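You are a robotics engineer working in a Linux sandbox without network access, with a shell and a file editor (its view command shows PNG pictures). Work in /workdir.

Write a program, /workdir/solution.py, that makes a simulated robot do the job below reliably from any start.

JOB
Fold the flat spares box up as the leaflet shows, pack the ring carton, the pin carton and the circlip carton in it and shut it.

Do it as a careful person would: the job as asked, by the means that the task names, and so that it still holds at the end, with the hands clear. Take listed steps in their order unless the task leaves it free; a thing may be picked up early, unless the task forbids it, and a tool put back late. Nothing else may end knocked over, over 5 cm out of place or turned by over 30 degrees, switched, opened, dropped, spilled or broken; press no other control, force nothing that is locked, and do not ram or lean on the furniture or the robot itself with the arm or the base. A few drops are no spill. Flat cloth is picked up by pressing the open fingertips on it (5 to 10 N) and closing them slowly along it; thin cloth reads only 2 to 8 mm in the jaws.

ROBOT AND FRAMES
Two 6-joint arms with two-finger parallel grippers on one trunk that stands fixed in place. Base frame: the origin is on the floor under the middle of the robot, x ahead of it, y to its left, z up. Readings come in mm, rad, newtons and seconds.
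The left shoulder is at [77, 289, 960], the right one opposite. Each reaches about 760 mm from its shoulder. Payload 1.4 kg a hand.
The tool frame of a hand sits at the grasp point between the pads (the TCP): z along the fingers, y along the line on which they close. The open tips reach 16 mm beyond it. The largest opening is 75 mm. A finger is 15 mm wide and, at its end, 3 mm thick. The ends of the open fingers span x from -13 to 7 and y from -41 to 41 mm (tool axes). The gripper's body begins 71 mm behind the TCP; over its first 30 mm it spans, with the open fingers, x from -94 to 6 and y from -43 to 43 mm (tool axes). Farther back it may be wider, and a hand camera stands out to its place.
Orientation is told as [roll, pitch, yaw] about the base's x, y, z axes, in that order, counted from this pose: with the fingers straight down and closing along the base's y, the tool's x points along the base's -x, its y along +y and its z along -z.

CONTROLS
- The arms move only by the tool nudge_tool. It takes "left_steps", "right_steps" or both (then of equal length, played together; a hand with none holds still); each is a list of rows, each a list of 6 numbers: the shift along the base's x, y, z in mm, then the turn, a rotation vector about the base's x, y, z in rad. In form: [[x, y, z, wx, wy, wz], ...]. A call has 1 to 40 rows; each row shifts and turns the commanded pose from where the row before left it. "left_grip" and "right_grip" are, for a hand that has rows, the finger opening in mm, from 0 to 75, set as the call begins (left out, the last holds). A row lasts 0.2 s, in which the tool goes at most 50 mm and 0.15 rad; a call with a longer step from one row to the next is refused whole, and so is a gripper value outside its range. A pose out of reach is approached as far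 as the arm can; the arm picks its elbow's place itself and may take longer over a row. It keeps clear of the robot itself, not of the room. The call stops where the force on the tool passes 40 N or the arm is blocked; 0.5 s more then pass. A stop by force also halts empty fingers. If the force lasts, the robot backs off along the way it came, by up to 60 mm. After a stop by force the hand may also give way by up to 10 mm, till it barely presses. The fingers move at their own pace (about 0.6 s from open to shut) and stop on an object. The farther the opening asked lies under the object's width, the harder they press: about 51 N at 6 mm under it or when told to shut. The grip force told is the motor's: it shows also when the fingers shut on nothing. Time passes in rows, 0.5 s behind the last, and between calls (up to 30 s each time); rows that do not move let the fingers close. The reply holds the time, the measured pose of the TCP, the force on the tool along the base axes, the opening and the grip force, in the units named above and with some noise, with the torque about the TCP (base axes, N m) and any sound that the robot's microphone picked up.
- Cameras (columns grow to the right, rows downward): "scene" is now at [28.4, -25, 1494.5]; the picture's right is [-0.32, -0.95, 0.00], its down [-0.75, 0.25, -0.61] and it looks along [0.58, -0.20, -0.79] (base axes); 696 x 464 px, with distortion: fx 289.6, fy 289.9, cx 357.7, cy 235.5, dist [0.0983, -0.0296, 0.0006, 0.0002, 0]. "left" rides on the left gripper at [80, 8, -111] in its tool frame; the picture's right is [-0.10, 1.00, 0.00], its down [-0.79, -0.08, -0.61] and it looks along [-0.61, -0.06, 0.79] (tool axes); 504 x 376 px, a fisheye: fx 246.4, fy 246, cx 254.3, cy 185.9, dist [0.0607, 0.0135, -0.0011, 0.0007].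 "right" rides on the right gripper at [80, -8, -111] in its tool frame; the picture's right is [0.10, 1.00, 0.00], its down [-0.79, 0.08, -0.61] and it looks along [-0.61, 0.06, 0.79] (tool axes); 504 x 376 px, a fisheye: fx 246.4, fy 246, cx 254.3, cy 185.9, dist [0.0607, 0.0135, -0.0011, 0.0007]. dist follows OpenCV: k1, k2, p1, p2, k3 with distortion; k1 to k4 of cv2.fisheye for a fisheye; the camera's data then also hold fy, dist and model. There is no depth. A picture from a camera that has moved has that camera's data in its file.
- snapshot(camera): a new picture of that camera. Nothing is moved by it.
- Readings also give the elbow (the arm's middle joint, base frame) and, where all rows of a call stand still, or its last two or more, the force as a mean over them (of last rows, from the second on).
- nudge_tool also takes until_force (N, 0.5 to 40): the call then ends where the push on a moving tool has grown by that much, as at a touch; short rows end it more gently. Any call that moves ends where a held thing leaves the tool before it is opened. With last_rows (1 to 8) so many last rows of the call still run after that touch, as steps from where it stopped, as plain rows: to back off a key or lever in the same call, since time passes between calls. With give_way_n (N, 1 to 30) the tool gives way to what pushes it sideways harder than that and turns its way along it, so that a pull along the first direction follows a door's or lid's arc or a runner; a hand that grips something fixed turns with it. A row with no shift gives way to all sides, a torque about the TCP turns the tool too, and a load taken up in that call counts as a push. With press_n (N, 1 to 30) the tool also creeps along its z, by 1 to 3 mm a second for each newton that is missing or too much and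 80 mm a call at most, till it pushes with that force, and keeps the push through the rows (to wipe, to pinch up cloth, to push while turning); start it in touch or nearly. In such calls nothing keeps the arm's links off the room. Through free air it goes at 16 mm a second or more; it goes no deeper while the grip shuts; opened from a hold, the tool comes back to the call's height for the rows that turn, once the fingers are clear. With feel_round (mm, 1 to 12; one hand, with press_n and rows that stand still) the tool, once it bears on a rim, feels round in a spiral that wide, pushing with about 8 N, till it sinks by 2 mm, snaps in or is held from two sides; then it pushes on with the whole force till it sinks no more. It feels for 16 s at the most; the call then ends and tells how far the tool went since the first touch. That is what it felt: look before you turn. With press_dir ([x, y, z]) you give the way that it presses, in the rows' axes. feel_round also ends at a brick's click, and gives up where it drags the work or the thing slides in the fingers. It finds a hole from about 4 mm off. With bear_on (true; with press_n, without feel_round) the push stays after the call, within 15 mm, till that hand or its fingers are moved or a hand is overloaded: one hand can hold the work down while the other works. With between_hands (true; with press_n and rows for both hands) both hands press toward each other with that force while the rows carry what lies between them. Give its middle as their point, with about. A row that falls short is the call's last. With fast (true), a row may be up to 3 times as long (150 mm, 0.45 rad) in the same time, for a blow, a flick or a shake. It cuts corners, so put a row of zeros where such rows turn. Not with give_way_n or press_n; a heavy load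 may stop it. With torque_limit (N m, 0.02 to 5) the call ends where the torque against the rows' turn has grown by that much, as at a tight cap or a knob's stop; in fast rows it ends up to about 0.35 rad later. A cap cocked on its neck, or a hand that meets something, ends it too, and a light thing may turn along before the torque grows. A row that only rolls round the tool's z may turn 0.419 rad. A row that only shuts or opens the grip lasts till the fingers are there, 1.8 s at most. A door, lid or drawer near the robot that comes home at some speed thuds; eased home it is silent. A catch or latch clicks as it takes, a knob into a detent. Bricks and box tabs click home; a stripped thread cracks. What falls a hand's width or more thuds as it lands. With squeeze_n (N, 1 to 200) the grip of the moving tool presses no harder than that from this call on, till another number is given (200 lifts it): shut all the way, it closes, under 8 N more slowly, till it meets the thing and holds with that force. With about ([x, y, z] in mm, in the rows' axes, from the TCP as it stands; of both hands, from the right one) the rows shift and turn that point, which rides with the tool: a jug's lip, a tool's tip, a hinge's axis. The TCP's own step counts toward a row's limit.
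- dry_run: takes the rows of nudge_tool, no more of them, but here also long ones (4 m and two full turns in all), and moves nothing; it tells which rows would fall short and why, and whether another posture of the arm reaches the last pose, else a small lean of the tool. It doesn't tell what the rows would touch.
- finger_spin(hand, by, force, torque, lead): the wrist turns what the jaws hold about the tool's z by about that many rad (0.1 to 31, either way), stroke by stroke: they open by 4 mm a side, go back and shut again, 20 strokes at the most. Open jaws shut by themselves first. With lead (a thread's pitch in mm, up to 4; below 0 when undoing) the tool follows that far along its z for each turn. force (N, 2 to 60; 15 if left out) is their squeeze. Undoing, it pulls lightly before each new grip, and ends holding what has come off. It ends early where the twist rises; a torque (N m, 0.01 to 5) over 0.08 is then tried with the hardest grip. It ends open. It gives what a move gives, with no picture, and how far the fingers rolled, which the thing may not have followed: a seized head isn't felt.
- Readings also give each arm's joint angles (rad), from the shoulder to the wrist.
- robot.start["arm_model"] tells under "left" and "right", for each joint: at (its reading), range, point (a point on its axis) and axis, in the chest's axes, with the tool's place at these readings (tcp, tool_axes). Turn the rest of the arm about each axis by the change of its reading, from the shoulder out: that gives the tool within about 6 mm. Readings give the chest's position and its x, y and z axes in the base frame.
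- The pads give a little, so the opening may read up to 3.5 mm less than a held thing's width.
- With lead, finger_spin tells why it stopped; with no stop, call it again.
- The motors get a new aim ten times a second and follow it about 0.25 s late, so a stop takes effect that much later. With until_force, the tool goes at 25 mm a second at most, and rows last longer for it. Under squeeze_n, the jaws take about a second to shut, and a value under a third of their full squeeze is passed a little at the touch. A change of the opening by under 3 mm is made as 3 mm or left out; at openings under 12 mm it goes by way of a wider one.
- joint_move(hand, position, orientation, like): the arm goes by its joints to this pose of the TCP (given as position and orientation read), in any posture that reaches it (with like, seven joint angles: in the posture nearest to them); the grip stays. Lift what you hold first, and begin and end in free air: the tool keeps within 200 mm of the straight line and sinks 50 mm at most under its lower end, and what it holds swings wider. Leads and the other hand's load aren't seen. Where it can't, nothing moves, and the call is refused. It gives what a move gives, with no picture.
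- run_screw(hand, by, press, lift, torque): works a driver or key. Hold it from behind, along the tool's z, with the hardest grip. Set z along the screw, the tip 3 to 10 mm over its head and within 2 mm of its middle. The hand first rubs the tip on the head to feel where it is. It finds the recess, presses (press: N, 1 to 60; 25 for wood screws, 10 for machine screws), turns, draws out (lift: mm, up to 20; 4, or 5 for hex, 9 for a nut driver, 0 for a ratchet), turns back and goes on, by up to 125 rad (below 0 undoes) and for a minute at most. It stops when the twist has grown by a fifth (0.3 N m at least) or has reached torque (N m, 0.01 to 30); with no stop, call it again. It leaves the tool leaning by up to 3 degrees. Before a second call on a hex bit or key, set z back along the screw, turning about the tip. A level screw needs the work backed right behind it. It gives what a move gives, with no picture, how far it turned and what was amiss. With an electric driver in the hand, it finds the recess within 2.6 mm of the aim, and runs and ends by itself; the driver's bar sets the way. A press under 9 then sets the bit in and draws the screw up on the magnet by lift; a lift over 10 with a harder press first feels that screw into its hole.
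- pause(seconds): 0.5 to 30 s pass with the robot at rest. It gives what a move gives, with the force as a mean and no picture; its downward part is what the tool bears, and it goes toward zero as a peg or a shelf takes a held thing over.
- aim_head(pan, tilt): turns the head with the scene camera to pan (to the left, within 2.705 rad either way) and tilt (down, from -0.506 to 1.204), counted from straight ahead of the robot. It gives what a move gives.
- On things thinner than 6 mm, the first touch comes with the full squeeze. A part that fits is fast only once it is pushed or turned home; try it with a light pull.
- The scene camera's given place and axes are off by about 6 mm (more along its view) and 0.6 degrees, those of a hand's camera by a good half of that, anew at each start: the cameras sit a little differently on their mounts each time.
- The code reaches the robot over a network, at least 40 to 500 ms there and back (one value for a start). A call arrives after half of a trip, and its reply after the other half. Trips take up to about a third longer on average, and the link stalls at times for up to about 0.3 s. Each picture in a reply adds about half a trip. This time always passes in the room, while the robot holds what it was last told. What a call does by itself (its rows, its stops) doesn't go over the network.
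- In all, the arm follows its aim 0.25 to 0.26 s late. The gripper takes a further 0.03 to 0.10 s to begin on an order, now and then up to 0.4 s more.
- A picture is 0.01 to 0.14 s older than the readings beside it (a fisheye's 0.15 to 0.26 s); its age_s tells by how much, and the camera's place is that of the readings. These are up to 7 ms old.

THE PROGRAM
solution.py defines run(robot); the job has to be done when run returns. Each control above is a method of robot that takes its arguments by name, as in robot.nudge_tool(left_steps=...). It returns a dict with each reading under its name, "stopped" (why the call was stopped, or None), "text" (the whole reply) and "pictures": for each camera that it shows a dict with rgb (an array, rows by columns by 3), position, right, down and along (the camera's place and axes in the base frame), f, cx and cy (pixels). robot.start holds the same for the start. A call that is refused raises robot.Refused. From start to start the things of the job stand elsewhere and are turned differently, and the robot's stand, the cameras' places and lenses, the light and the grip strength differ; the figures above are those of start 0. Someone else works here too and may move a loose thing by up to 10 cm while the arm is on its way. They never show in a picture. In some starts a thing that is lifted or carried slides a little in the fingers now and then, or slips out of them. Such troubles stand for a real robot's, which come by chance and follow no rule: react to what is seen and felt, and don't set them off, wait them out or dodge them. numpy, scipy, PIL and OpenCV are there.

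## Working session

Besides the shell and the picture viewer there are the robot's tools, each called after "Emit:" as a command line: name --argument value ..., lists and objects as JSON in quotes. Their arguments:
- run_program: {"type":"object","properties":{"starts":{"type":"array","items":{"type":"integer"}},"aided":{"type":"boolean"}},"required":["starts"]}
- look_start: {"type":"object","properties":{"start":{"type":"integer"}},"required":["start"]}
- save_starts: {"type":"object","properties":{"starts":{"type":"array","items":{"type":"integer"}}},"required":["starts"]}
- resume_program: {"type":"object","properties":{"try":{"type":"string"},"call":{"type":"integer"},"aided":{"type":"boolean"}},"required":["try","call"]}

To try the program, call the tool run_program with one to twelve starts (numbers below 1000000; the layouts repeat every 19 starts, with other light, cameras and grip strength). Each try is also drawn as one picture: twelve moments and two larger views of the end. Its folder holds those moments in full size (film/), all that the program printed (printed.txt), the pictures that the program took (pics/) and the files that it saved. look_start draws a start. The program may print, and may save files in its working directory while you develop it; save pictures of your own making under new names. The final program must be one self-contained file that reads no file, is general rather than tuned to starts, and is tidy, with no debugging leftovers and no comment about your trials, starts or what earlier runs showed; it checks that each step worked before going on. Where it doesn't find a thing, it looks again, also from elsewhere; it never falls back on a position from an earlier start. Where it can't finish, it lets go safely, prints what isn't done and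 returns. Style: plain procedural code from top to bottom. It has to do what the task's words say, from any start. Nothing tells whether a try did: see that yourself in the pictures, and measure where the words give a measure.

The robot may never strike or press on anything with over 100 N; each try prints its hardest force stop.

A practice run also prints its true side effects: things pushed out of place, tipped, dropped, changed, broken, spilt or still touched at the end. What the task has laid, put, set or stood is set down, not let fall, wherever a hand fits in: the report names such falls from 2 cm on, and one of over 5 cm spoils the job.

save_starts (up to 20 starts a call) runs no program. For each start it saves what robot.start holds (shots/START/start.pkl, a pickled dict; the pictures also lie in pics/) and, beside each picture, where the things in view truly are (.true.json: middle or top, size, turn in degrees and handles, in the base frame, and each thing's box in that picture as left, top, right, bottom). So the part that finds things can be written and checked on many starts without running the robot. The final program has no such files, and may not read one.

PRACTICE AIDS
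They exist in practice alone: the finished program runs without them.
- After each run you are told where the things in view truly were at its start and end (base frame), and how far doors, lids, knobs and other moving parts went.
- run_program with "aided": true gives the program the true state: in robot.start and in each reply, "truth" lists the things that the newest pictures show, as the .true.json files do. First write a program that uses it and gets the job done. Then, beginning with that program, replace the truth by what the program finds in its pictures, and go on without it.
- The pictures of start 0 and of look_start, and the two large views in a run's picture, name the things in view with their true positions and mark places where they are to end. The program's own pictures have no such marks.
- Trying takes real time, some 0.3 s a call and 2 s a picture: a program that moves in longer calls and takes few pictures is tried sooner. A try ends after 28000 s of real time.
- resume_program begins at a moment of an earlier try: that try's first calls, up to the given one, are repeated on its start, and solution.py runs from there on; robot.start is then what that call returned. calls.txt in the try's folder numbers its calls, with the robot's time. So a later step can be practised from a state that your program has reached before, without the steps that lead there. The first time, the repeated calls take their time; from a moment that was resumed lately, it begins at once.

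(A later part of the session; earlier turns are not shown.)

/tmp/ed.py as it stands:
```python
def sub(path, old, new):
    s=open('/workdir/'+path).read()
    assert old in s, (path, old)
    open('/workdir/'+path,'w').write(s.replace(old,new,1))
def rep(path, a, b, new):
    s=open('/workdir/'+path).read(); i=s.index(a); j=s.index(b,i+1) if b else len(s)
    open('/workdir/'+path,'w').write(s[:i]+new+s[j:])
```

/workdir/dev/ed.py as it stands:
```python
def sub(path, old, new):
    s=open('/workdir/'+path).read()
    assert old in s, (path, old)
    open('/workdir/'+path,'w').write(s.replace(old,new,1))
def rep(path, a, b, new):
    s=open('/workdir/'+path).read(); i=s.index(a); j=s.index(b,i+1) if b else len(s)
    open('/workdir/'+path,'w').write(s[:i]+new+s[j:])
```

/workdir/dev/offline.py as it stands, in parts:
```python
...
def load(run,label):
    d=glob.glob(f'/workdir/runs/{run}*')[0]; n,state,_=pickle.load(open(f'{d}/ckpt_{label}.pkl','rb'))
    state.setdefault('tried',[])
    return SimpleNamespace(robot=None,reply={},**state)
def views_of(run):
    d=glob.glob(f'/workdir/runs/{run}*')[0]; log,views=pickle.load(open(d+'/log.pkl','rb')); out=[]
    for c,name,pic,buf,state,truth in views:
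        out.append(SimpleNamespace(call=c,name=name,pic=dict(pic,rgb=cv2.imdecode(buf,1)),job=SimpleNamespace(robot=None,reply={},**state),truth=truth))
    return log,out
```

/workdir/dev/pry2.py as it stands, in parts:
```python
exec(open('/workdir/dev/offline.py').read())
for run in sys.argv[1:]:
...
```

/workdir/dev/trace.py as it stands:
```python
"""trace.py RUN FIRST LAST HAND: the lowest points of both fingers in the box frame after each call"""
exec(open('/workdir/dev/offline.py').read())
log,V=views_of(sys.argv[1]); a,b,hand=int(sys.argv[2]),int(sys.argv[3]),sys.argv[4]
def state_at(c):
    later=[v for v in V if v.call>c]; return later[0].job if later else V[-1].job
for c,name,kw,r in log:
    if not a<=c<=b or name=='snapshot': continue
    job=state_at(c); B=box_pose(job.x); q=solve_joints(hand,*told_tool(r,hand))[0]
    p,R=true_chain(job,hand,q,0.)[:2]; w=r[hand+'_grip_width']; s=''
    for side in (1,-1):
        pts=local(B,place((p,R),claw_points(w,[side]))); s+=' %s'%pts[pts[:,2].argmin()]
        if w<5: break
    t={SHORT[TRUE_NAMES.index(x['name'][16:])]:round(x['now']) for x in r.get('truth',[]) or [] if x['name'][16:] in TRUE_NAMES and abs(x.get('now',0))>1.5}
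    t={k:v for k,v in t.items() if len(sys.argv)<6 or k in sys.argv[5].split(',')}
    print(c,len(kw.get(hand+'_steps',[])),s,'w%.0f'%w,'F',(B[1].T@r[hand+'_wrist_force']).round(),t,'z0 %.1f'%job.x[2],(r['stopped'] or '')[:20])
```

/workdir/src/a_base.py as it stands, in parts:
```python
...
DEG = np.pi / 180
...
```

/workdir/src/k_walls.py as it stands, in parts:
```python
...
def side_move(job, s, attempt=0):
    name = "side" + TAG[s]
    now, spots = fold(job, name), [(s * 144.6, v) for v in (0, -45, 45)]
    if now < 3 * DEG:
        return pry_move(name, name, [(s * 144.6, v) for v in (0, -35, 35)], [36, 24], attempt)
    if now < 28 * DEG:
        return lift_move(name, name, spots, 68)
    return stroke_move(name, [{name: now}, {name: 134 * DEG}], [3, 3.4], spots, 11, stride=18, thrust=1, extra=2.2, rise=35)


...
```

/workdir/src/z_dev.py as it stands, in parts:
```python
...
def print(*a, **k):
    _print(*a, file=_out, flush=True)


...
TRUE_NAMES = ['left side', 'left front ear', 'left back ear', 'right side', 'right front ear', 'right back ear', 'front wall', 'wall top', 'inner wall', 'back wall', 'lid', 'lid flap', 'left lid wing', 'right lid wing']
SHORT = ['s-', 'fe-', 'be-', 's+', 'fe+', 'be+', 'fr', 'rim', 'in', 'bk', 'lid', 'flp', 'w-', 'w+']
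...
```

```bash
cd /workdir && python3 dev/trace.py 090_start39 305 368 right fr,rim,in,s-,fe- | cut -c1-190; grep -v '^$' runs/090_start41/out.txt | sed -n '/--- lock_front/,$p' | cut -c1-220 | head -12
```

```text
306 4  [  -4.1 -148.3   50.4] [  -4.3 -216.6   53.2] w66 F [ -3. -10.   2.] {'rim': 8, 'fr': 40, 's-': 73, 'fe-': 73} z0 739.8 
307 4  [  -1.9 -131.3   64.3] [  -1.9 -199.6   65.6] w66 F [ -5. -11.   2.] {'in': 2, 'rim': 9, 'fr': 51, 's-': 72, 'fe-': 74} z0 739.8 
308 4  [  -1.9 -117.9   72.9] [  -2.  -186.4   72.1] w66 F [ -4. -10.   0.] {'in': 3, 'rim': 10, 'fr': 60, 's-': 72, 'fe-': 78} z0 739.8 
309 4  [  -1.7 -106.2   77.2] [  -1.7 -174.7   77.1] w66 F [ -4. -12.   0.] {'in': 4, 'rim': 11, 'fr': 66, 's-': 72, 'fe-': 80} z0 739.8 
310 4  [ -1.5 -91.9  81.5] [  -1.4 -160.4   80.9] w66 F [ -4. -13.  -1.] {'in': 4, 'rim': 12, 'fr': 74, 'fe-': 84, 's-': 72} z0 739.8 
311 4  [ -1.5 -78.8  83.4] [  -1.9 -147.3   83.1] w66 F [ -4. -13.  -1.] {'in': 4, 'rim': 12, 'fr': 82, 'fe-': 86, 's-': 72} z0 739.8 
312 4  [ -0.8 -65.8  84.6] [  -1.1 -134.1   84.5] w66 F [ -4. -14.  -1.] {'in': 4, 'rim': 12, 'fr': 89, 'fe-': 91, 's-': 72} z0 739.8 
313 4  [ -1.3 -53.6  82.2] [  -1.5 -121.9   82.2] w66 F [ -5. -16.   1.] {'in': 7, 'rim': 15, 'fr': 95, 'fe-': 105, 's-': 72} z0 739.8 
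314 4  [ -1.5 -42.2  77.9] [  -1.7 -110.4   78.4] w66 F [ -5. -17.   2.] {'in': 11, 'rim': 22, 'fr': 97, 'fe-': 115, 's-': 71} z0 739.8 
315 4  [ -2.1 -36.   70.8] [  -2.5 -104.3   70.4] w66 F [ -4. -14.   4.] {'rim': 34, 'in': 12, 'fr': 100, 'fe-': 124, 's-': 68} z0 739.8 
316 4  [ -2.  -29.4  61.7] [ -2.4 -97.7  61. ] w66 F [ -5. -13.   6.] {'rim': 47, 'in': 12, 'fr': 103, 'fe-': 136, 's-': 68} z0 739.8 
317 4  [ -1.9 -28.1  59.2] [ -2.  -96.4  58.7] w66 F [ -3. -11.   7.] {'rim': 49, 'in': 12, 'fr': 104, 'fe-': 142, 's-': 69} z0 739.8 
318 4  [  0.5 -29.2  58.6] [  0.2 -97.7  57.9] w66 F [-3. -8.  8.] {'rim': 50, 'in': 12, 'fr': 104, 'fe-': 142, 's-': 68} z0 739.8 
319 4  [  0.5 -29.4  58.3] [  0.3 -97.9  57.9] w66 F [ -5. -13.   7.] {'rim': 50, 'in': 12, 'fr': 104, 'fe-': 142, 's-': 68} z0 739.8 
320 5  [  2.6 -40.2  72.6] [   2.1 -108.7   72. ] w66 F [ 4. 11.  2.] {'rim': 40, 'in': 6, 'fr': 99, 'fe-': 118, 's-': 67} z0 739.8 
321 0  [  2.6 -40.3  72.7] [   2.3 -108.8   72.2] w66 F [ 3. 12.  1.] {'rim': 40, 'in': 6, 'fr': 99, 'fe-': 118, 's-': 67} z0 739.8 
322 5  [ -4.  -50.4  50.6] [  -5.2 -118.7   53. ] w66 F [ 0.  1. 16.] {'rim': 44, 'fr': 105, 'in': 2, 'fe-': 142, 's-': 67} z0 739.8 
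323 0  [ -3.5 -46.6  48.7] [  -4.6 -115.1   50.2] w66 F [ 0. -0. 13.] {'rim': 44, 'fr': 110, 'in': 2, 'fe-': 147, 's-': 60} z0 739.8 
324 0  [ -3.6 -44.1  47. ] [  -4.7 -112.6   47.8] w66 F [ 0.  1. 13.] {'rim': 44, 'fr': 114, 'in': 2, 'fe-': 151, 's-': 56} z0 739.8 
325 0  [ -3.2 -41.9  45.5] [  -4.4 -110.4   45.7] w66 F [ 1.  0. 12.] {'rim': 43, 'fr': 117, 'in': 2, 'fe-': 154, 's-': 52} z0 739.8 
326 5  [ -0.9 -41.7  51.6] [  -1.2 -110.2   52.7] w66 F [ -3. -10.   2.] {'rim': 32, 'fr': 116, 'in': 2, 'fe-': 151, 's-': 50} z0 739.8 
327 0  [ -0.8 -42.5  52. ] [  -0.8 -111.    53.6] w66 F [ -3. -11.   2.] {'rim': 32, 'fr': 115, 'in': 2, 'fe-': 148, 's-': 50} z0 739.8 
328 6  [ -3.8 -42.5  44.8] [  -4.6 -111.    46.5] w66 F [-3. -9. 12.] {'rim': 34, 'fr': 119, 'fe-': 156, 's-': 51} z0 739.8 
329 0  [ -3.4 -41.5  43.8] [  -4.6 -110.    45.1] w66 F [-2. -8. 11.] {'rim': 34, 'fr': 121, 'fe-': 156, 's-': 47} z0 739.8 
330 0  [ -3.4 -40.6  43.3] [  -4.6 -109.1   44.4] w66 F [-3. -6. 12.] {'rim': 34, 'fr': 122, 'fe-': 156, 's-': 46} z0 739.8 
331 0  [ -3.3 -40.4  43.1] [  -4.4 -108.8   44.1] w66 F [-2. -5. 11.] {'rim': 34, 'fr': 122, 'fe-': 157, 's-': 45} z0 739.8 
332 5  [  0.  -43.7  53.6] [   0.3 -112.1   55.6] w66 F [-1. -6. -2.] {'rim': 29, 'fr': 115, 'fe-': 137, 's-': 44} z0 739.8 
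333 0  [  0.1 -45.5  54.4] [   0.3 -113.7   56.9] w66 F [-1. -5. -2.] {'rim': 29, 'fr': 113, 'fe-': 134, 's-': 46} z0 739.8 
334 6  [ -2.9 -43.5  44.9] [  -3.9 -112.    46.2] w66 F [-4. -6. 11.] {'rim': 32, 'fr': 119, 'fe-': 150, 's-': 48} z0 739.8 
335 0  [ -2.6 -41.9  43.9] [  -3.7 -110.4   44.9] w66 F [-2. -6. 10.] {'rim': 32, 'fr': 121, 'fe-': 154, 's-': 46} z0 739.8 
336 0  [ -2.5 -41.6  43.6] [  -3.7 -110.1   44.6] w66 F [-2. -6. 12.] {'rim': 32, 'fr': 122, 'fe-': 154, 's-': 45} z0 739.8 
337 0  [ -2.5 -41.4  43.6] [  -3.6 -109.9   44.4] w66 F [-3. -5. 12.] {'rim': 32, 'fr': 122, 'fe-': 154, 's-': 45} z0 739.8 
338 5  [ -1.4 -41.8  52. ] [  -2.1 -110.3   52.9] w66 F [-2. -6. -1.] {'rim': 30, 'fr': 117, 'fe-': 144, 's-': 45} z0 739.8 
339 0  [ -1.6 -42.2  52.5] [  -2.2 -110.5   53.8] w66 F [-1. -5. -1.] {'rim': 30, 'fr': 117, 'fe-': 142, 's-': 45} z0 739.8 
340 6  [ -4.1 -41.6  44. ] [  -5.1 -110.    44.9] w66 F [-3. -8. 11.] {'rim': 33, 'fr': 121, 'fe-': 154, 's-': 47} z0 739.8 
341 0  [ -3.8 -40.9  43.4] [  -5.3 -109.4   44.1] w66 F [-2. -8. 11.] {'rim': 33, 'fr': 122, 'fe-': 155, 's-': 45} z0 739.8 
342 0  [ -3.6 -40.6  43.1] [  -5.2 -109.1   43.7] w66 F [-2. -7. 10.] {'rim': 33, 'fr': 123, 'fe-': 154, 's-': 44} z0 739.8 
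343 0  [ -3.6 -40.1  42.7] [  -5.1 -108.6   43.3] w66 F [-2. -7. 10.] {'rim': 33, 'fr': 124, 'fe-': 154, 's-': 43} z0 739.8 
344 5  [ -1.1 -44.   53.7] [  -1.  -112.4   55.9] w66 F [-1. -3. -3.] {'rim': 29, 'fr': 115, 'fe-': 135, 's-': 43} z0 739.8 
345 0  [ -1.2 -44.5  54.1] [  -1.1 -113.    56.5] w66 F [ 1. -0. -2.] {'rim': 29, 'fr': 114, 'fe-': 135, 's-': 45} z0 739.8 
346 6  [ -4.3 -42.6  44.2] [  -5.7 -111.    45.2] w66 F [-4. -8. 11.] {'rim': 33, 'fr': 120, 'fe-': 153, 's-': 48} z0 739.8 
347 0  [ -3.8 -41.1  43.3] [  -5.2 -109.5   44.4] w66 F [-2. -6. 11.] {'rim': 34, 'fr': 122, 'fe-': 155, 's-': 46} z0 739.8 
348 0  [ -3.8 -40.8  43.2] [  -5.1 -109.3   44.1] w66 F [-1. -5. 12.] {'rim': 34, 'fr': 122, 'fe-': 155, 's-': 45} z0 739.8 
349 0  [ -3.6 -40.3  42.8] [  -5.  -109.    43.7] w66 F [-2. -4. 11.] {'rim': 34, 'fr': 123, 'fe-': 154, 's-': 43} z0 739.8 
350 5  [ -1.2 -43.5  53.3] [  -1.  -112.    55.1] w66 F [-2. -4. -3.] {'rim': 29, 'fr': 116, 'fe-': 136, 's-': 43} z0 739.8 
351 0  [ -1.1 -45.8  54.6] [  -0.9 -114.    57.2] w66 F [-1. -4. -2.] {'rim': 29, 'fr': 113, 'fe-': 132, 's-': 45} z0 739.8 
352 6  [ -4.1 -43.   44.4] [  -5.1 -111.4   45.7] w66 F [-3. -7. 12.] {'rim': 33, 'fr': 119, 'fe-': 152, 's-': 48} z0 739.8 
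353 0  [ -3.9 -41.5  43.5] [  -5.  -110.    44.5] w66 F [-2. -7. 12.] {'rim': 33, 'fr': 121, 'fe-': 154, 's-': 46} z0 739.8 
354 0  [ -3.8 -41.1  43.3] [  -4.9 -109.6   44.1] w66 F [-2. -7. 12.] {'rim': 33, 'fr': 122, 'fe-': 154, 's-': 45} z0 739.8 
355 0  [ -3.7 -41.   43.1] [  -4.8 -109.4   43.9] w66 F [-2. -5. 12.] {'rim': 33, 'fr': 122, 'fe-': 154, 's-': 45} z0 739.8 
356 5  [ -1.7 -41.5  51. ] [  -1.5 -110.    52.3] w66 F [-3. -7.  0.] {'rim': 30, 'fr': 118, 'fe-': 145, 's-': 45} z0 739.8 
357 0  [ -1.7 -42.3  51.6] [  -1.5 -110.8   53.2] w66 F [-2. -7.  0.] {'rim': 30, 'fr': 117, 'fe-': 143, 's-': 45} z0 739.8 
358 6  [ -4.8 -40.7  43.3] [  -5.8 -109.2   44.4] w66 F [-3. -9. 11.] {'rim': 34, 'fr': 122, 'fe-': 156, 's-': 46} z0 739.8 
359 0  [ -4.7 -39.5  42.7] [  -5.7 -108.    43.5] w66 F [ 2.  1. 12.] {'rim': 34, 'fr': 124, 'fe-': 155, 's-': 43} z0 739.8 
360 0  [ -4.5 -38.9  42.3] [  -5.6 -107.4   43. ] w66 F [ 0.  1. 11.] {'rim': 34, 'fr': 124, 'fe-': 154, 's-': 42} z0 739.8 
361 0  [ -4.6 -38.2  41.9] [  -5.6 -106.7   42.5] w66 F [-0.  0. 11.] {'rim': 34, 'fr': 125, 'fe-': 154, 's-': 41} z0 739.8 
362 5  [  1.5 -42.   50.6] [   1.6 -110.4   51.4] w66 F [ 3. 10. -0.] {'rim': 29, 'fr': 120, 'fe-': 143, 's-': 40} z0 739.8 
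363 0  [  1.5 -42.8  51.2] [   1.7 -111.3   52.4] w66 F [ 1.  3. -0.] {'rim': 29, 'fr': 119, 'fe-': 142, 's-': 42} z0 739.8 
364 6  [ -4.  -39.6  42.1] [  -4.9 -108.1   42.4] w66 F [-3. -9. 11.] {'rim': 34, 'fr': 124, 'fe-': 155, 's-': 43} z0 739.8 
365 0  [ -3.8 -40.6  41. ] [  -4.7 -109.1   41. ] w66 F [-4. -7. 11.] {'rim': 34, 'fr': 126, 'fe-': 153, 's-': 39} z0 739.8 
366 0  [ -3.9 -40.   40.6] [  -4.9 -108.7   40.5] w66 F [-2. -7. 11.] {'rim': 34, 'fr': 127, 'fe-': 151, 's-': 37} z0 739.8 
367 0  [ -3.9 -39.8  40.4] [  -4.8 -108.5   40.3] w66 F [-2. -5. 10.] {'rim': 34, 'fr': 127, 'fe-': 150, 's-': 36} z0 739.8 
368 6  [ -7.  -42.2  87.8] [  -8.7 -110.7   87.8] w66 F [ 1. -3. -4.] {'rim': 28, 'fr': 97, 'fe-': 111, 's-': 56} z0 739.8 
--- lock_front at call 274, clock 703
 274 >> roll inner: r 1.3/1.7 at -12 z [ 61.  -0. -79.] hold [ 0. 40.] [0. 0. 0.] var 0.0 1s
 276 r 67/83 box 448 192 y-8 (-9 +4 +1)
       pushed 96% 6.7 N  fe- 128 fe+ 128 fr 98 rim 52 in 13
 339 !! the inner wall does not go down  fe- 107 fe+ 107 fr 95 rim 37 in 1
 347 A 220/237 box 450 214 y-9 (-7 +2 +1) fe- 77 fr 56 rim 28/18
 347 >> slide l at [103.7  30.   24. ] from [443. 216.  -8.] to [425. 105.  -8.]
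 351 l 114/118 0/0 87/95 box 450 214 y-9 (-8 +2 +1) fe+ 77 rim 28/35 in 1/-12MISS
 361 l 103/113 33/51 102/113 box 429 107 y-9 (-8 +1 +0) s+ 78/75 rim 28/43MISS in 1/123MISS
 361 >> roll inner: r 0.1/1.2 at 0 z [ 13.  -0. -99.] hold [ 0. 40.] [ 32. -60. -74.] var 0.5 8s
 367 r 50/75 47/84 131/140 box 429 107 y-9 (-7 +2 +1) rim 28/44MISS in 1/123MISS
       pushed 0% 2.0 N  fe- 94 s+ 75 fe+ 93 fr 89
```

```bash
cd /workdir && for r in runs/090*; do echo $r; grep -v '^$' $r/out.txt | sed -n '/--- lock_front/,$p' | cut -c1-200 | sed -n '2,5p'; done
```

```text
runs/090_start39
 298 >> roll inner: r 0.9/2.0 at 0 z [ 61.  -0. -79.] hold [ 0. 40.] [ 31. -51. -80.] var 0.0 1s
 305 r 59/81 50/72 60/66 box 443 197 y-8 (-7 -2 +0)
       pushed 98% 6.0 N  s- 68 fe- 142 s+ 68 fe+ 142 fr 104 rim 50 in 12
 367 !! the inner wall does not go down  s- 36 fe- 150 s+ 36 fe+ 150 fr 127 rim 34 in 1
runs/090_start41
 274 >> roll inner: r 1.3/1.7 at -12 z [ 61.  -0. -79.] hold [ 0. 40.] [0. 0. 0.] var 0.0 1s
 276 r 67/83 box 448 192 y-8 (-9 +4 +1)
       pushed 96% 6.7 N  fe- 128 fe+ 128 fr 98 rim 52 in 13
 339 !! the inner wall does not go down  fe- 107 fe+ 107 fr 95 rim 37 in 1
runs/090_start43
 403 >> roll inner: r 0.1/1.6 at 12 z [   0.   -0. -100.] hold [ 0. 40.] [-27. -53. -80.] var 0.0 1s
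 410 r 43/58 101/108 104/108 box 348 27 y22 (+6 +3 +1) in 7/-4
       pushed 95% 8.1 N  s- 75 fe- 126 fe+ 127 fr 98 rim 47 in 24
 443 r 63/69 box 349 26 y22 (+6 +4 +1) s- 88 fe- 90 s+ 88 fe+ 90 fr 90 rim 76 in 103
runs/090_start45
 282 >> roll inner: r 0.4/0.8 at -12 z [ 38.  -0. -92.] hold [ 0. 40.] [0. 0. 0.] var 0.0 1s
 286 r 54/74 86/94 97/103 box 445 148 y-8 (+9 -1 -0)
       pushed 95% 7.7 N  fe- 126 fe+ 127 fr 98 rim 53 in 14
 319 r 39/39 box 446 148 y-9 (+8 -0 +1) s- 88 fe- 90 s+ 88 fe+ 90 fr 90 rim 76 in 103
runs/090_start46
 249 >> roll inner: r 0.3/1.3 at -12 z [ 38.  -0. -92.] hold [ 0. 40.] [0. 0. 0.] var 0.0 1s
 253 r 43/72 56/64 121/125 box 379 43 y14 (-3 -0 +1)
       pushed 95% 7.6 N  fe- 132 fe+ 133 fr 100 rim 49 in 15
 286 r 40/42 box 379 44 y15 (-3 -1 -0) s- 89 fe- 90 s+ 89 fe+ 90 fr 90 rim 77 in 102
runs/090_start47
 281 >> roll inner: r 0.0/0.6 at 0 z [   0.   -0. -100.] hold [-32.  40.] [0. 0. 0.] var 0.0 1s
 283 r 76/85 box 410 86 y-32 (-7 +3 +1)
       pushed 96% 7.6 N  fe- 127 s+ 72 fe+ 127 fr 99 rim 48 in 16
 315 r 68/73 box 410 85 y-32 (-7 +5 +1) s- 88 fe- 90 s+ 88 fe+ 90 fr 90 rim 76 in 102
runs/090_start48
 359 >> roll inner: r 0.0/1.2 at 0 z [ 13.  -0. -99.] hold [ 0. 40.] [ 12. -44. -89.] var 0.0 1s
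 365 r 55/69 55/73 86/90 box 355 147 y16 (-0 +1 +0)
       pushed 2% 0.8 N 
 394 r 50/54 box 356 146 y15 (-1 +2 +1) s- 88 fe- 90 s+ 88 fe+ 90 fr 90 rim 70/78 in 108/101
runs/090_start51
 338 >> roll inner: r 0.8/1.8 at 0 z [ 50.  -0. -87.] hold [ 0. 40.] [ 23. -55. -80.] var 0.0 1s
 343 r 78/91 box 393 202 y-1 (+1 +7 +1)
       pushed 99% 6.1 N  s- 68 fe- 140 s+ 68 fe+ 140 fr 104 rim 48 in 12
 398 r 45/45 box 393 202 y-1 (+0 +7 +1) s- 88 fe- 90 s+ 88 fe+ 90 fr 90 rim 70/78 in 108/101
runs/090_start52
 291 >> roll inner: r 0.1/0.7 at 12 z [   0.   -0. -100.] hold [ 0. 40.] [0. 0. 0.] var 0.0 1s
 293 r 69/73 box 351 59 y15 (-2 +2 +0)
       pushed 97% 7.4 N  fe- 126 fe+ 127 fr 98 rim 50 in 17
 323 r 73/75 box 351 59 y15 (-2 +2 +0) s- 89 fe- 90 s+ 88 fe+ 90 fr 90 rim 77 in 102
runs/090_start56
 316 >> roll inner: r 0.1/1.7 at 12 z [ 13.  -0. -99.] hold [ 0. 40.] [  3. -68. -74.] var 0.0 1s
 323 !! the box does not look as it should 
 323 r 27/56 53/83 56/86 box 345 137 y15 (-6 -1 +0) s+ 68/77
 331 A 139/140 box 344 137 y15 (-5 -2 -0)
```

```bash
cd /workdir && python3 dev/trace.py 090_start52 302 318 right fr,rim,in,s-,fe- | cut -c1-170; echo; python3 dev/trace.py 090_start41 286 304 right fr,rim,in,s-,fe- | cut -c1-170; echo; python3 dev/trace.py 090_start51 354 392 right fr,rim,in,s-,fe- | cut -c1-30,55-170
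```

```text
302 4  [  6.4 -34.7  70.6] [   6.5 -102.5   70.2] w65 F [-11.  -9.   3.] {'in': 15, 'rim': 36, 'fr': 97, 'fe-': 114, 's-': 71} z0 742.1 
303 4  [  6.5 -31.5  64.1] [  6.8 -99.3  63.5] w65 F [-3. -2. 10.] {'rim': 43, 'in': 17, 'fr': 98, 'fe-': 121, 's-': 72} z0 742.1 
304 4  [  6.4 -30.5  61.6] [  6.8 -98.3  60.9] w65 F [-4. -5. 11.] {'rim': 46, 'in': 17, 'fr': 98, 'fe-': 123, 's-': 73} z0 742.1 
305 4  [  6.6 -30.2  60.6] [  6.8 -98.   59.9] w65 F [ 2. -1. 11.] {'rim': 48, 'in': 17, 'fr': 98, 'fe-': 125, 's-': 73} z0 742.1 
306 4  [  6.6 -30.1  59.9] [  6.8 -97.9  59.3] w65 F [-0. -2. 11.] {'rim': 49, 'in': 17, 'fr': 98, 'fe-': 126, 's-': 74} z0 742.1 
307 4  [  6.6 -29.7  59. ] [  6.8 -97.5  58.2] w65 F [-0. -2. 13.] {'rim': 50, 'in': 17, 'fr': 98, 'fe-': 126, 's-': 74} z0 742.1 
308 5  [  8.4 -39.1  69.2] [   8.8 -107.1   68.4] w66 F [5. 3. 1.] {'rim': 44, 'in': 12, 'fr': 95, 'fe-': 111, 's-': 74} z0 742.1 
309 0  [  8.3 -39.4  69.5] [   8.7 -107.4   68.7] w66 F [4. 4. 1.] {'rim': 44, 'in': 12, 'fr': 95, 'fe-': 111, 's-': 74} z0 742.1 
310 5  [  6.9 -40.5  48.4] [   6.5 -108.5   48.4] w66 F [ 1.  2. 16.] {'rim': 63, 'in': 29, 'fr': 92, 'fe-': 109, 's-': 85} z0 742.1 
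311 0  [  6.9 -40.7  45.8] [   6.4 -108.9   45.7] w66 F [ 0.  1. 16.] {'rim': 65, 'in': 33, 'fr': 91, 'fe-': 109, 's-': 87} z0 742.1 
312 0  [  7.  -40.8  43.3] [   6.5 -109.    43.2] w66 F [ 0.  2. 15.] {'rim': 68, 'in': 34, 'fr': 91, 'fe-': 109, 's-': 89} z0 742.1 
313 0  [ 16.2 -44.8  19.9] [  15.8 -113.    22. ] w66 F [-0.  2.  7.] {'rim': 98, 'fr': 90, 'in': 47, 'fe-': 90, 's-': 90} z0 742.1 
314 5  [ 15.5 -48.7   0.6] [  15.8 -117.1    0.5] w66 F [-6.  1.  7.] {'fr': 89, 'in': 61, 'rim': 97, 'fe-': 90, 's-': 90} z0 742.1 
315 5  [ 14.5 -46.5   0.9] [  14.5 -114.9    1. ] w66 F [-7. -0.  6.] {'fr': 89, 'in': 61, 'rim': 97, 'fe-': 90, 's-': 90} z0 742.1 
316 8  [ 14.6 -42.4   1.3] [ 14.5 -79.8   0.6] w35 F [-6. -1.  3.] {'in': 55, 'fr': 88, 'rim': 96, 'fe-': 90, 's-': 90} z0 742.1 
317 8  [ 16.4 -50.5   2.4] [ 16.4 -77.1   1.9] w24 F [ 2.  3. -4.] {'in': 70, 'fr': 89, 'rim': 92, 'fe-': 90, 's-': 90} z0 742.1 
318 8  [ 16.8 -65.2   2.7] [ 16.8 -76.2   2.7] w8 F [ 6.  3. -3.] {'fr': 90, 'in': 110, 'rim': 70, 'fe-': 90, 's-': 88} z0 742.1 

286 4  [-13.1 -32.2  67.9] [ -14.2 -100.5   67.1] w66 F [ -4. -14.   6.] {'rim': 41, 'in': 12, 'fr': 98, 'fe-': 118, 's-': 70} z0 746.7 
287 4  [-13.3 -29.8  63.5] [-14.2 -98.1  63.1] w66 F [ -4. -11.   9.] {'rim': 47, 'in': 13, 'fr': 98, 'fe-': 124, 's-': 72} z0 746.7 
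288 4  [-12.3 -29.9  62. ] [-13.2 -98.2  61.4] w66 F [-3. -7.  9.] {'rim': 49, 'in': 13, 'fr': 98, 'fe-': 125, 's-': 72} z0 746.7 
289 4  [-13.1 -29.4  60.9] [-13.9 -97.7  60.1] w66 F [-3. -7. 10.] {'rim': 50, 'in': 13, 'fr': 98, 'fe-': 126, 's-': 73} z0 746.7 
290 4  [-11.1 -30.5  60.2] [-12.  -98.8  59.6] w66 F [ -5. -11.  10.] {'rim': 51, 'in': 13, 'fr': 98, 'fe-': 127, 's-': 73} z0 746.7 
291 4  [-11.5 -29.8  59.6] [-12.2 -98.1  59.3] w66 F [-5. -7. 10.] {'rim': 52, 'in': 13, 'fr': 98, 'fe-': 128, 's-': 73} z0 746.7 
292 5  [ -7.5 -44.4  72.6] [  -8.4 -112.7   72.6] w66 F [ 4. 10.  0.] {'rim': 40, 'in': 5, 'fr': 95, 'fe-': 108, 's-': 73} z0 746.7 
293 0  [ -7.4 -44.5  72.7] [  -8.1 -112.8   72.7] w66 F [ 4. 12.  1.] {'rim': 40, 'in': 5, 'fr': 95, 'fe-': 108, 's-': 73} z0 746.7 
294 6  [-12.3 -55.1  52.4] [ -14.1 -123.3   56.3] w66 F [-4. -9. 16.] {'rim': 48, 'in': 5, 'fr': 96, 'fe-': 112, 's-': 74} z0 746.7 
295 0  [-12.1 -55.   52.2] [ -14.  -123.2   56.3] w66 F [-4. -9. 16.] {'rim': 49, 'in': 5, 'fr': 96, 'fe-': 113, 's-': 74} z0 746.7 
296 0  [-12.  -54.9  52.1] [ -13.9 -123.1   56.2] w66 F [-4. -8. 16.] {'rim': 50, 'in': 5, 'fr': 96, 'fe-': 113, 's-': 74} z0 746.7 
297 0  [-12.  -54.7  52. ] [ -13.9 -122.9   56.1] w66 F [-3. -8. 16.] {'rim': 50, 'in': 5, 'fr': 96, 'fe-': 114, 's-': 74} z0 746.7 
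298 5  [-10.7 -60.6  54.4] [ -12.7 -128.4   59.9] w66 F [ -4. -15.   2.] {'rim': 35, 'fr': 94, 'fe-': 104, 's-': 74} z0 746.7 
299 0  [-10.5 -60.7  54.6] [ -12.6 -128.4   60.2] w66 F [ -6. -16.   3.] {'rim': 35, 'fr': 94, 'fe-': 104, 's-': 74} z0 746.7 
300 6  [-13.1 -60.7  50.2] [ -14.9 -128.5   55.7] w66 F [-2. -8. 16.] {'rim': 38, 'fr': 95, 'fe-': 107, 's-': 75} z0 746.7 
301 0  [-13.2 -60.7  50. ] [ -15.  -128.4   55.7] w66 F [-4. -9. 17.] {'rim': 38, 'fr': 95, 'fe-': 107, 's-': 74} z0 746.7 
302 0  [-13.1 -60.5  50. ] [ -15.1 -128.2   55.7] w66 F [-4. -8. 16.] {'rim': 38, 'fr': 95, 'fe-': 107, 's-': 74} z0 746.7 
303 0  [-13.1 -60.4  50. ] [ -15.  -128.1   55.6] w66 F [-3. -7. 16.] {'rim': 38, 'fr': 95, 'fe-': 108, 's-': 74} z0 746.7 
304 5  [-10.2 -61.1  54.7] [ -12.2 -129.2   59.8] w66 F [ -6. -16.   2.] {'rim': 33, 'fr': 94, 'fe-': 102, 's-': 74} z0 746.7 

354 0  [  3.8 -43.5  71.3] [  F [6. 9. 1.] {'in': 7, 'rim': 36, 'fr': 98, 'fe-': 115, 's-': 67} z0 742.4 
355 5  [ -0.6 -45.1  52.6] [  F [ 1.  2. 19.] {'rim': 52, 'in': 8, 'fr': 101, 'fe-': 134, 's-': 70} z0 742.4 
356 0  [ -0.8 -44.9  51.3] [  F [ 0. -0. 17.] {'rim': 56, 'in': 8, 'fr': 102, 'fe-': 138, 's-': 72} z0 742.4 
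357 0  [ -0.8 -44.9  50.9] [  F [ 0. -1. 17.] {'rim': 57, 'in': 8, 'fr': 102, 'fe-': 140, 's-': 72} z0 742.4 
358 0  [ -0.5 -44.7  50.4] [  F [-1. -1. 17.] {'rim': 58, 'in': 8, 'fr': 101, 'fe-': 141, 's-': 72} z0 742.4 
359 5  [  0.4 -44.6  56.5] [  F [ -5. -10.   2.] {'rim': 52, 'in': 7, 'fr': 99, 'fe-': 128, 's-': 71} z0 742.4 
360 0  [  0.2 -45.5  57.7] [  F [ -5. -10.   2.] {'rim': 51, 'in': 6, 'fr': 99, 'fe-': 125, 's-': 70} z0 742.4 
361 6  [ -0.9 -48.2  52.9] [  F [-4. -6. 17.] {'rim': 55, 'in': 6, 'fr': 99, 'fe-': 129, 's-': 72} z0 742.4 
362 0  [ -1.  -47.9  51.8] [  F [-2. -5. 16.] {'rim': 58, 'in': 6, 'fr': 99, 'fe-': 132, 's-': 73} z0 742.4 
363 0  [ -1.  -47.8  51.4] [  F [-3. -5. 17.] {'rim': 60, 'in': 6, 'fr': 99, 'fe-': 133, 's-': 74} z0 742.4 
364 0  [ -0.7 -47.6  51. ] [  F [-1. -5. 16.] {'rim': 61, 'in': 6, 'fr': 99, 'fe-': 134, 's-': 74} z0 742.4 
365 5  [  0.2 -46.7  57.7] [  F [ -5. -10.   2.] {'rim': 53, 'in': 6, 'fr': 97, 'fe-': 121, 's-': 73} z0 742.4 
366 0  [  0.3 -46.7  57.8] [  F [-3. -9.  3.] {'rim': 52, 'in': 6, 'fr': 97, 'fe-': 121, 's-': 73} z0 742.4 
367 5  [ -0.9 -49.2  53.2] [  F [-5. -7. 16.] {'rim': 56, 'in': 6, 'fr': 97, 'fe-': 124, 's-': 74} z0 742.4 
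368 0  [ -1.4 -49.   51.8] [  F [-4. -7. 17.] {'rim': 61, 'in': 6, 'fr': 97, 'fe-': 128, 's-': 76} z0 742.4 
369 0  [ -1.4 -49.   51.4] [  F [-4. -7. 16.] {'rim': 62, 'in': 6, 'fr': 97, 'fe-': 129, 's-': 76} z0 742.4 
370 0  [ -1.  -49.   50.9] [  F [-3. -7. 16.] {'rim': 64, 'in': 6, 'fr': 97, 'fe-': 130, 's-': 77} z0 742.4 
371 5  [  0.1 -48.6  58.3] [  F [ -7. -14.   2.] {'rim': 53, 'in': 6, 'fr': 95, 'fe-': 114, 's-': 76} z0 742.4 
372 0  [  0.1 -48.8  58.5] [  F [ -7. -14.   2.] {'rim': 53, 'in': 6, 'fr': 95, 'fe-': 113, 's-': 76} z0 742.4 
373 5  [ -0.9 -50.6  53. ] [  F [-4. -8. 16.] {'rim': 60, 'in': 7, 'fr': 94, 'fe-': 116, 's-': 78} z0 742.4 
374 0  [ -1.  -50.6  51.7] [  F [-3. -6. 17.] {'rim': 65, 'in': 7, 'fr': 94, 'fe-': 118, 's-': 80} z0 742.4 
375 0  [ -0.9 -50.7  50.7] [  F [-2. -5. 16.] {'rim': 68, 'in': 7, 'fr': 94, 'fe-': 119, 's-': 81} z0 742.4 
376 0  [ -0.9 -50.7  50.1] [  F [-2. -5. 17.] {'rim': 69, 'in': 7, 'fr': 94, 'fe-': 120, 's-': 82} z0 742.4 
377 5  [  0.2 -50.4  57.8] [  F [ -5. -13.   1.] {'rim': 58, 'in': 6, 'fr': 92, 'fe-': 104, 's-': 81} z0 742.4 
378 0  [  0.2 -50.4  57.9] [  F [ -6. -13.   2.] {'rim': 58, 'in': 6, 'fr': 92, 'fe-': 104, 's-': 81} z0 742.4 
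379 5  [ -0.8 -52.2  52.4] [  F [-3. -7. 16.] {'rim': 63, 'in': 11, 'fr': 92, 'fe-': 105, 's-': 83} z0 742.4 
380 0  [ -1.  -52.3  50.3] [  F [-3. -5. 16.] {'rim': 69, 'in': 11, 'fr': 92, 'fe-': 106, 's-': 84} z0 742.4 
381 0  [ -1.  -52.7  48.8] [  F [-2. -5. 16.] {'rim': 74, 'fr': 91, 'in': 11, 'fe-': 107, 's-': 86} z0 742.4 
382 0  [ -1.  -52.4  45.1] [  F [-1. -3. 14.] {'rim': 85, 'fr': 91, 'in': 10, 'fe-': 107, 's-': 90} z0 742.4 
383 5  [  0.6 -47.3  54.9] [  F [ -5. -14.   2.] {'rim': 71, 'in': 5, 'fr': 91, 'fe-': 96, 's-': 90} z0 742.4 
384 0  [  0.6 -47.2  55. ] [  F [ -7. -14.   2.] {'rim': 71, 'in': 5, 'fr': 91, 'fe-': 95, 's-': 90} z0 742.4 
385 5  [ -0.8 -50.8  39.2] [  F [-3. -8. 13.] {'rim': 99, 'fr': 91, 'in': 15, 'fe-': 90, 's-': 90} z0 742.4 
386 0  [ -1.  -51.   38.5] [  F [-3. -8. 13.] {'rim': 99, 'fr': 91, 'in': 17, 'fe-': 90, 's-': 90} z0 742.4 
387 0  [ -1.  -51.1  38. ] [  F [-3. -7. 13.] {'rim': 99, 'fr': 91, 'in': 19, 'fe-': 90, 's-': 90} z0 742.4 
388 5  [ -0.5 -48.1  -0. ] [  F [-5. -7.  8.] {'fr': 89, 'in': 62, 'rim': 97, 'fe-': 90, 's-': 90} z0 742.4 
389 5  [ -0.5 -48.8  -0.1] [  F [-5. -5.  6.] {'fr': 89, 'in': 62, 'rim': 97, 'fe-': 90, 's-': 90} z0 742.4 
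390 9  [ -3.3 -39.9   1.1] [ --2. -4.  4.] {'in': 52, 'fr': 88, 'rim': 96, 'fe-': 90, 's-': 90} z0 742.4 
391 8  [ -2.4 -45.8   1.9] [ - 6.  9. -1.] {'in': 60, 'fr': 89, 'rim': 96, 'fe-': 90, 's-': 90} z0 742.4 
392 8  [  0.2 -60.1   2.1] [ --2. -3. -2.] {'fr': 90, 'in': 103, 'rim': 70, 'fe-': 90, 's-': 88} z0 742.4 
```

```bash
cd /workdir && cat dev/offline.py | head -40; cat > dev/rollstat.py <<'E'
exec(open('/workdir/dev/offline.py').read())
import glob,re,pickle
for d in sorted(glob.glob('/workdir/runs/'+sys.argv[1]+'*')):
    out=open(d+'/out.txt').read()
    m=re.search(r'(\d+) >> roll inner(.*)\n((?:.*\n){1,3}?)\s+pushed(.*)',out)
    if not m: continue
    c=int(m.group(1)); log=pickle.load(open(d+'/log.pkl','rb')) if False else views_of(d.split('/')[-1])[0]
    for cc,name,kw,r in log:
        if cc>=c and r.get('truth'):
            t={SHORT[TRUE_NAMES.index(x['name'][16:])]:round(x['now']) for x in r['truth'] if x['name'][16:] in TRUE_NAMES and abs(x.get('now',0))>1.5}
            if len(t)>4: break
    print(d[-7:],{k:t.get(k) for k in ('s-','s+','fe-','fe+','fr','rim')},m.group(2)[:40],m.group(4))
E
python3 dev/rollstat.py 090; for r in runs/090*; do grep -A2 'stroke side' $r/out.txt | grep pushed | tr -s ' ' | tr '\n' ' '; echo; done
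```

```text
"""loads the built solution without running it; make(start) gives a job at the true layout"""
import sys,pickle,json,glob,os
os.chdir('/tmp'); src=open('/workdir/solution.py').read(); exec(compile(src,'solution.py','exec')); print=_print
def make(s):
    st=pickle.load(open(f'/workdir/shots/{s}/start.pkl','rb')); job=new_job(SimpleNamespace(start=st))
    T={}
    for f in glob.glob(f'/workdir/shots/{s}/**/*.true.json',recursive=True):
        for t in json.load(open(f))['things']: T[t['name']]=t
    b=T['flat spares box']; job.x[[0,1,5]]=*b['centre'][:2],b['yaw']*DEG
    view=_new_view(job,'scene',st['pictures']['scene']); find_leaflet(job,view)
    job.table=(np.array([-500.,-1000]),10.,np.ones((200,200),np.float32))
    job.cartons={k[:-7]:(np.array(t['centre']),spin(2,t['yaw']*DEG)) for k,t in T.items() if 'carton' in k}
    for h in HANDS: job.arms[h].q=solve_joints(h,*park_pose(h))[0]
    return job
def load(run,label):
    d=glob.glob(f'/workdir/runs/{run}*')[0]; n,state,_=pickle.load(open(f'{d}/ckpt_{label}.pkl','rb'))
    state.setdefault('tried',[])
    return SimpleNamespace(robot=None,reply={},**state)
def views_of(run):
    d=glob.glob(f'/workdir/runs/{run}*')[0]; log,views=pickle.load(open(d+'/log.pkl','rb')); out=[]
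    for c,name,pic,buf,state,truth in views:
        out.append(SimpleNamespace(call=c,name=name,pic=dict(pic,rgb=cv2.imdecode(buf,1)),job=SimpleNamespace(robot=None,reply={},**state),truth=truth))
    return log,out
start39 {'s-': 73, 's+': 75, 'fe-': 73, 'fe+': 79, 'fr': 37, 'rim': 8} : r 0.9/2.0 at 0 z [ 61.  -0. -79.] hold  98% 6.0 N  s- 68 fe- 142 s+ 68 fe+ 142 fr 104 rim 50 in 12
start41 {'s-': 71, 's+': 74, 'fe-': 71, 'fe+': 75, 'fr': 36, 'rim': 11} : r 1.3/1.7 at -12 z [ 61.  -0. -79.] ho  96% 6.7 N  fe- 128 fe+ 128 fr 98 rim 52 in 13
start43 {'s-': 72, 's+': 76, 'fe-': 72, 'fe+': 92, 'fr': 36, 'rim': 8} : r 0.1/1.6 at 12 z [   0.   -0. -100.]   95% 8.1 N  s- 75 fe- 126 fe+ 127 fr 98 rim 47 in 24
start45 {'s-': 74, 's+': 74, 'fe-': 76, 'fe+': 77, 'fr': 34, 'rim': 12} : r 0.4/0.8 at -12 z [ 38.  -0. -92.] ho  95% 7.7 N  fe- 126 fe+ 127 fr 98 rim 53 in 14
start46 {'s-': 71, 's+': 73, 'fe-': 71, 'fe+': 76, 'fr': 34, 'rim': 12} : r 0.3/1.3 at -12 z [ 38.  -0. -92.] ho  95% 7.6 N  fe- 132 fe+ 133 fr 100 rim 49 in 15
start47 {'s-': 72, 's+': 76, 'fe-': 72, 'fe+': 79, 'fr': 34, 'rim': 7} : r 0.0/0.6 at 0 z [   0.   -0. -100.] h  96% 7.6 N  fe- 127 s+ 72 fe+ 127 fr 99 rim 48 in 16
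start48 {'s-': 74, 's+': 74, 'fe-': 84, 'fe+': 76, 'fr': None, 'rim': None} : r 0.0/1.2 at 0 z [ 13.  -0. -99.] hold  2% 0.8 N 
start51 {'s-': 78, 's+': 74, 'fe-': 82, 'fe+': 79, 'fr': 34, 'rim': 8} : r 0.8/1.8 at 0 z [ 50.  -0. -87.] hold  99% 6.1 N  s- 68 fe- 140 s+ 68 fe+ 140 fr 104 rim 48 in 12
start52 {'s-': 74, 's+': 73, 'fe-': 76, 'fe+': 77, 'fr': 36, 'rim': 11} : r 0.1/0.7 at 12 z [   0.   -0. -100.]   97% 7.4 N  fe- 126 fe+ 127 fr 98 rim 50 in 17
start56 {'s-': 79, 's+': 68, 'fe-': None, 'fe+': 68, 'fr': None, 'rim': None} : r 0.4/1.9 at 12 z [ 13.  -0. -99.] hol  98% 8.2 N  fe- 129 s+ 75 fe+ 129 fr 98 rim 55 in 13
 pushed 100% 3.1 N s- 134  pushed 98% 3.4 N s+ 132  pushed 100% 1.5 N s+ 92 
 pushed 100% 3.2 N s+ 134  pushed 100% 2.9 N s- 134  pushed 100% 1.5 N s+ 90 
 pushed 100% 4.0 N s- 135  pushed 98% 3.5 N s+ 130  pushed 100% 1.5 N s+ 92 
 pushed 100% 3.2 N s- 133  pushed 98% 3.3 N s+ 130  pushed 100% 1.5 N s+ 92 
 pushed 99% 3.7 N s+ 129  pushed 98% 3.3 N s- 133  pushed 100% 1.5 N s+ 92 
 pushed 100% 2.9 N s- 135  pushed 100% 3.2 N s+ 134  pushed 100% 1.5 N s+ 92 
 pushed 98% 3.2 N s+ 128  pushed 99% 2.1 N s+ 129  pushed 100% 2.1 N s+ 130  pushed 98% 4.0 N s- 126  pushed 100% 1.5 N s- 90  pushed 100% 1.5 N s+ 90 
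 pushed 100% 4.1 N s- 133  pushed 100% 3.5 N s+ 130  pushed 100% 1.5 N s+ 91 
 pushed 99% 3.2 N s+ 130  pushed 99% 3.3 N s- 132  pushed 100% 1.5 N s+ 91 
 pushed 98% 2.9 N s+ 130  pushed 99% 3.6 N s- 132 
```

```bash
cd /workdir && cat dev/front.py dev/all.py; cat src/z_dev.py | sed -n 1,91p | grep -n "def \|RESUME" ; python3 - <<'E'
exec(open('/workdir/dev/ed.py').read())
sub('src/k_walls.py','{name: 134 * DEG}], [3, 3.4]','{name: 152 * DEG}], [3, 3.6]')
E
./build.py front
```

```text
DEV_STEPS=DEV_STEPS[:5]

11:def print(*a, **k):
16:    def __init__(self, robot):
21:    def __getattr__(self, name):
24:        def call(**kw):
45:def frozen(job):
52:def new_view(job, name, picture):
58:def ckpt(job, label, step=None, quiet=False):
63:def dev_job(robot):
65:    if RESUME is None:
67:    label, blob = RESUME
75:def run(robot):
```

Emit:
run_program --starts '[39,51]' --aided true

```text
start 39: the program ran to its end; ended at 1237 s after 505 calls; force stops 0; side effects: none; picture: runs/091_start39/film.png
truly, at the start (base frame, mm): flat spares box middle [490.0, 120.0, 741.0], turned 4.0 degrees; ring carton middle [612.0, -178.0, 749.0], turned -52.0 degrees; flat spares box inside top [490.0, 122.0, 743.0], turned 4.0 degrees; pin carton middle [485.0, -88.0, 750.0], turned 15.0 degrees; circlip carton middle [445.0, -173.0, 749.0], turned -140.0 degrees; flat spares box left side middle [370.0, 112.0, 741.0], turned to 0.0 degrees (shut 90.0, open 0.0); flat spares box left back ear middle [364.0, 207.0, 741.0], turned to 0.0 degrees (shut 90.0, open 0.0); flat spares box left front ear middle [376.0, 15.0, 741.0], turned to -0.0 degrees (shut 90.0, open 0.0); flat spares box left lid wing middle [368.0, 302.0, 741.0], turned to 0.0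 degrees (shut 90.0, open 0.0); flat spares box inner wall middle [500.0, -30.0, 741.0], turned to -0.0 degrees (shut 90.0, open 0.0); flat spares box back wall middle [484.0, 216.0, 741.0], turned to -0.0 degrees (shut 90.0, open 0.0); flat spares box wall top middle [498.0, -3.0, 741.0], turned to -0.0 degrees (shut 90.0, open 0.0); flat spares box front wall middle [497.0, 25.0, 741.0], turned to -0.0 degrees (shut 90.0, open 0.0); flat spares box lid middle [478.0, 306.0, 741.0], turned to 0.0 degrees (shut 90.0, open 0.0); flat spares box lid flap middle [473.0, 392.0, 741.0], turned to 0.0 degrees (shut 90.0, open 0.0); flat spares box right side middle [611.0, 128.0, 741.0], turned to 0.0 degrees (shut 90.0, open 0.0)
truly, at the end (base frame, mm): flat spares box middle [442.0, 66.0, 742.0], turned 0.0 degrees; ring carton middle [612.0, -178.0, 749.0], turned -52.0 degrees; flat spares box inside top [442.0, 68.0, 743.0], turned 0.0 degrees; pin carton middle [484.0, -94.0, 750.0], turned 4.0 degrees; circlip carton middle [445.0, -173.0, 749.0], turned -140.0 degrees; flat spares box left lid wing middle [332.0, 255.0, 742.0], turned to 0.1 degrees (shut 90.0, open 0.0); flat spares box lid flap middle [442.0, 338.0, 742.0], turned to 0.0 degrees (shut 90.0, open 0.0); flat spares box lid middle [442.0, 252.0, 741.0], turned to 0.0 degrees (shut 90.0, open 0.0); flat spares box left back ear middle [369.0, 142.0, 768.0], turned to 73.8 degrees (shut 90.0, open 0.0); flat spares box back wall middle [442.0, 162.0, 741.0], turned to -0.0 degrees (shut 90.0, open 0.0); flat spares box right lid wing middle [552.0, 255.0, 742.0], turned to 0.3 degrees (shut 90.0, open 0.0); flat spares box right back ear middle [514.0, 139.0, 768.0], turned to 79.5 degrees (shut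 90.0, open 0.0); flat spares box left side middle [343.0, 66.0, 766.0], turned to 85.0 degrees (shut 90.0, open 0.0); flat spares box inner wall middle [442.0, -69.0, 777.0], turned to 36.0 degrees (shut 90.0, open 0.0)
truly, parts that move: flat spares box left side turns from 90 (shut) to 0 (open) degrees: 0 at the start, 0 to 142.5 on the way, 85 at the end; flat spares box left back ear turns from 90 (shut) to 0 (open) degrees: 0 at the start, -17.6 to 128.2 on the way, 73.8 at the end; flat spares box left front ear turns from 90 (shut) to 0 (open) degrees: -0 at the start, -17.7 to 126.4 on the way, 65.9 at the end; flat spares box left lid wing turns from 90 (shut) to 0 (open) degrees: 0 at the start, 0 to 0.1 on the way, 0.1 at the end; flat spares box inner wall turns from 90 (shut) to 0 (open) degrees: -0 at the start, -1.3 to 107.5 on the way, 36 at the end; flat spares box back wall turns from 90 (shut) to 0 (open) degrees: -0 at the start, -0.4 to 0.1 on the way, -0 at the end; flat spares box wall top turns from 90 (shut) to 0 (open) degrees: -0 at the start, -5.4 to 97 on the way, 13 at the end; flat spares box front wall turns from 90 (shut) to 0 (open) degrees: -0 at the start, -0 to 98 on the way, 13.4 at the end

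start 51: the program ran to its end; ended at 682 s after 355 calls; force stops 0; side effects: none; picture: runs/091_start51/film.png
truly, at the start (base frame, mm): flat spares box middle [459.0, 157.0, 741.0], turned 20.0 degrees; ring carton middle [509.0, -105.0, 749.0], turned 111.0 degrees; flat spares box inside top [458.0, 159.0, 743.0], turned 20.0 degrees; pin carton middle [408.0, -192.0, 750.0], turned -41.0 degrees; circlip carton middle [630.0, -114.0, 749.0], turned -91.0 degrees; flat spares box left back ear middle [314.0, 206.0, 741.0], turned to 0.0 degrees (shut 90.0, open 0.0); flat spares box left side middle [345.0, 117.0, 741.0], turned to 0.0 degrees (shut 90.0, open 0.0); flat spares box left lid wing middle [292.0, 299.0, 741.0], turned to 0.0 degrees (shut 90.0, open 0.0); flat spares box left front ear middle [378.0, 25.0, 741.0], turned to -0.0 degrees (shut 90.0, open 0.0); flat spares box back wall middle [427.0, 247.0, 741.0], turned to -0.0 degrees (shut 90.0, open 0.0); flat spares box lid middle [397.0, 333.0, 741.0], turned to -0.0 degrees (shut 90.0, open 0.0); flat spares box front wall middle [491.0, 67.0, 741.0], turned to -0.0 degrees (shut 90.0, open 0.0); flat spares box wall top middle [500.0, 41.0, 741.0], turned to -0.0 degrees (shut 90.0, open 0.0); flat spares box inner wall middle [509.0, 16.0, 741.0], turned to -0.0 degrees (shut 90.0, open 0.0); flat spares box lid flap middle [368.0, 414.0, 741.0], turned to 0.0 degrees (shut 90.0, open 0.0); flat spares box right back ear middle [541.0, 287.0, 741.0], turned to 0.0 degrees (shut 90.0, open 0.0)
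truly, at the end (base frame, mm): flat spares box middle [405.0, 114.0, 742.0], turned 6.0 degrees; ring carton middle [509.0, -105.0, 749.0], turned 111.0 degrees; flat spares box inside top [405.0, 116.0, 743.0], turned 6.0 degrees; pin carton middle [408.0, -192.0, 750.0], turned -41.0 degrees; circlip carton middle [630.0, -114.0, 749.0], turned -91.0 degrees; flat spares box lid flap middle [379.0, 385.0, 742.0], turned to 0.0 degrees (shut 90.0, open 0.0); flat spares box left lid wing middle [277.0, 292.0, 742.0], turned to 0.0 degrees (shut 90.0, open 0.0); flat spares box lid middle [387.0, 300.0, 742.0], turned to -0.0 degrees (shut 90.0, open 0.0); flat spares box left back ear middle [327.0, 182.0, 766.0], turned to 74.9 degrees (shut 90.0, open 0.0); flat spares box back wall middle [396.0, 210.0, 742.0], turned to 0.0 degrees (shut 90.0, open 0.0); flat spares box right lid wing middle [496.0, 313.0, 742.0], turned to 0.2 degrees (shut 90.0, open 0.0); flat spares box right back ear middle [513.0, 213.0, 764.0], turned to -44.0 degrees (shut 90.0, open 0.0); flat spares box left side middle [309.0, 105.0, 766.0], turned to 89.4 degrees (shut 90.0, open 0.0); flat spares box right side middle [503.0, 124.0, 766.0], turned to 84.5 degrees (shut 90.0, open 0.0); flat spares box wall top middle [412.0, 46.0, 790.0], turned to 80.6 degrees (shut 90.0, open 0.0); flat spares box left front ear middle [344.0, 40.0, 766.0], turned to 89.6 degrees (shut 90.0, open 0.0)
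truly, parts that move: flat spares box left back ear turns from 90 (shut) to 0 (open) degrees: 0 at the start, -13.9 to 131.6 on the way, 74.9 at the end; flat spares box left side turns from 90 (shut) to 0 (open) degrees: 0 at the start, 0 to 141.2 on the way, 89.4 at the end; flat spares box left lid wing turns from 90 (shut) to 0 (open) degrees: 0 at the start, 0 to 0 on the way, 0 at the end; flat spares box left front ear turns from 90 (shut) to 0 (open) degrees: -0 at the start, -13.9 to 141.2 on the way, 89.6 at the end; flat spares box back wall turns from 90 (shut) to 0 (open) degrees: -0 at the start, -0.3 to 0.2 on the way, 0 at the end; flat spares box lid turns from 90 (shut) to 0 (open) degrees: -0 at the start, -0 to 0.1 on the way, -0 at the end; flat spares box front wall turns from 90 (shut) to 0 (open) degrees: -0 at the start, -0.1 to 89.8 on the way, 89.4 at the end; flat spares box wall top turns from 90 (shut) to 0 (open) degrees: -0 at the start, -0 to 97.3 on the way, 80.6 at the end
```

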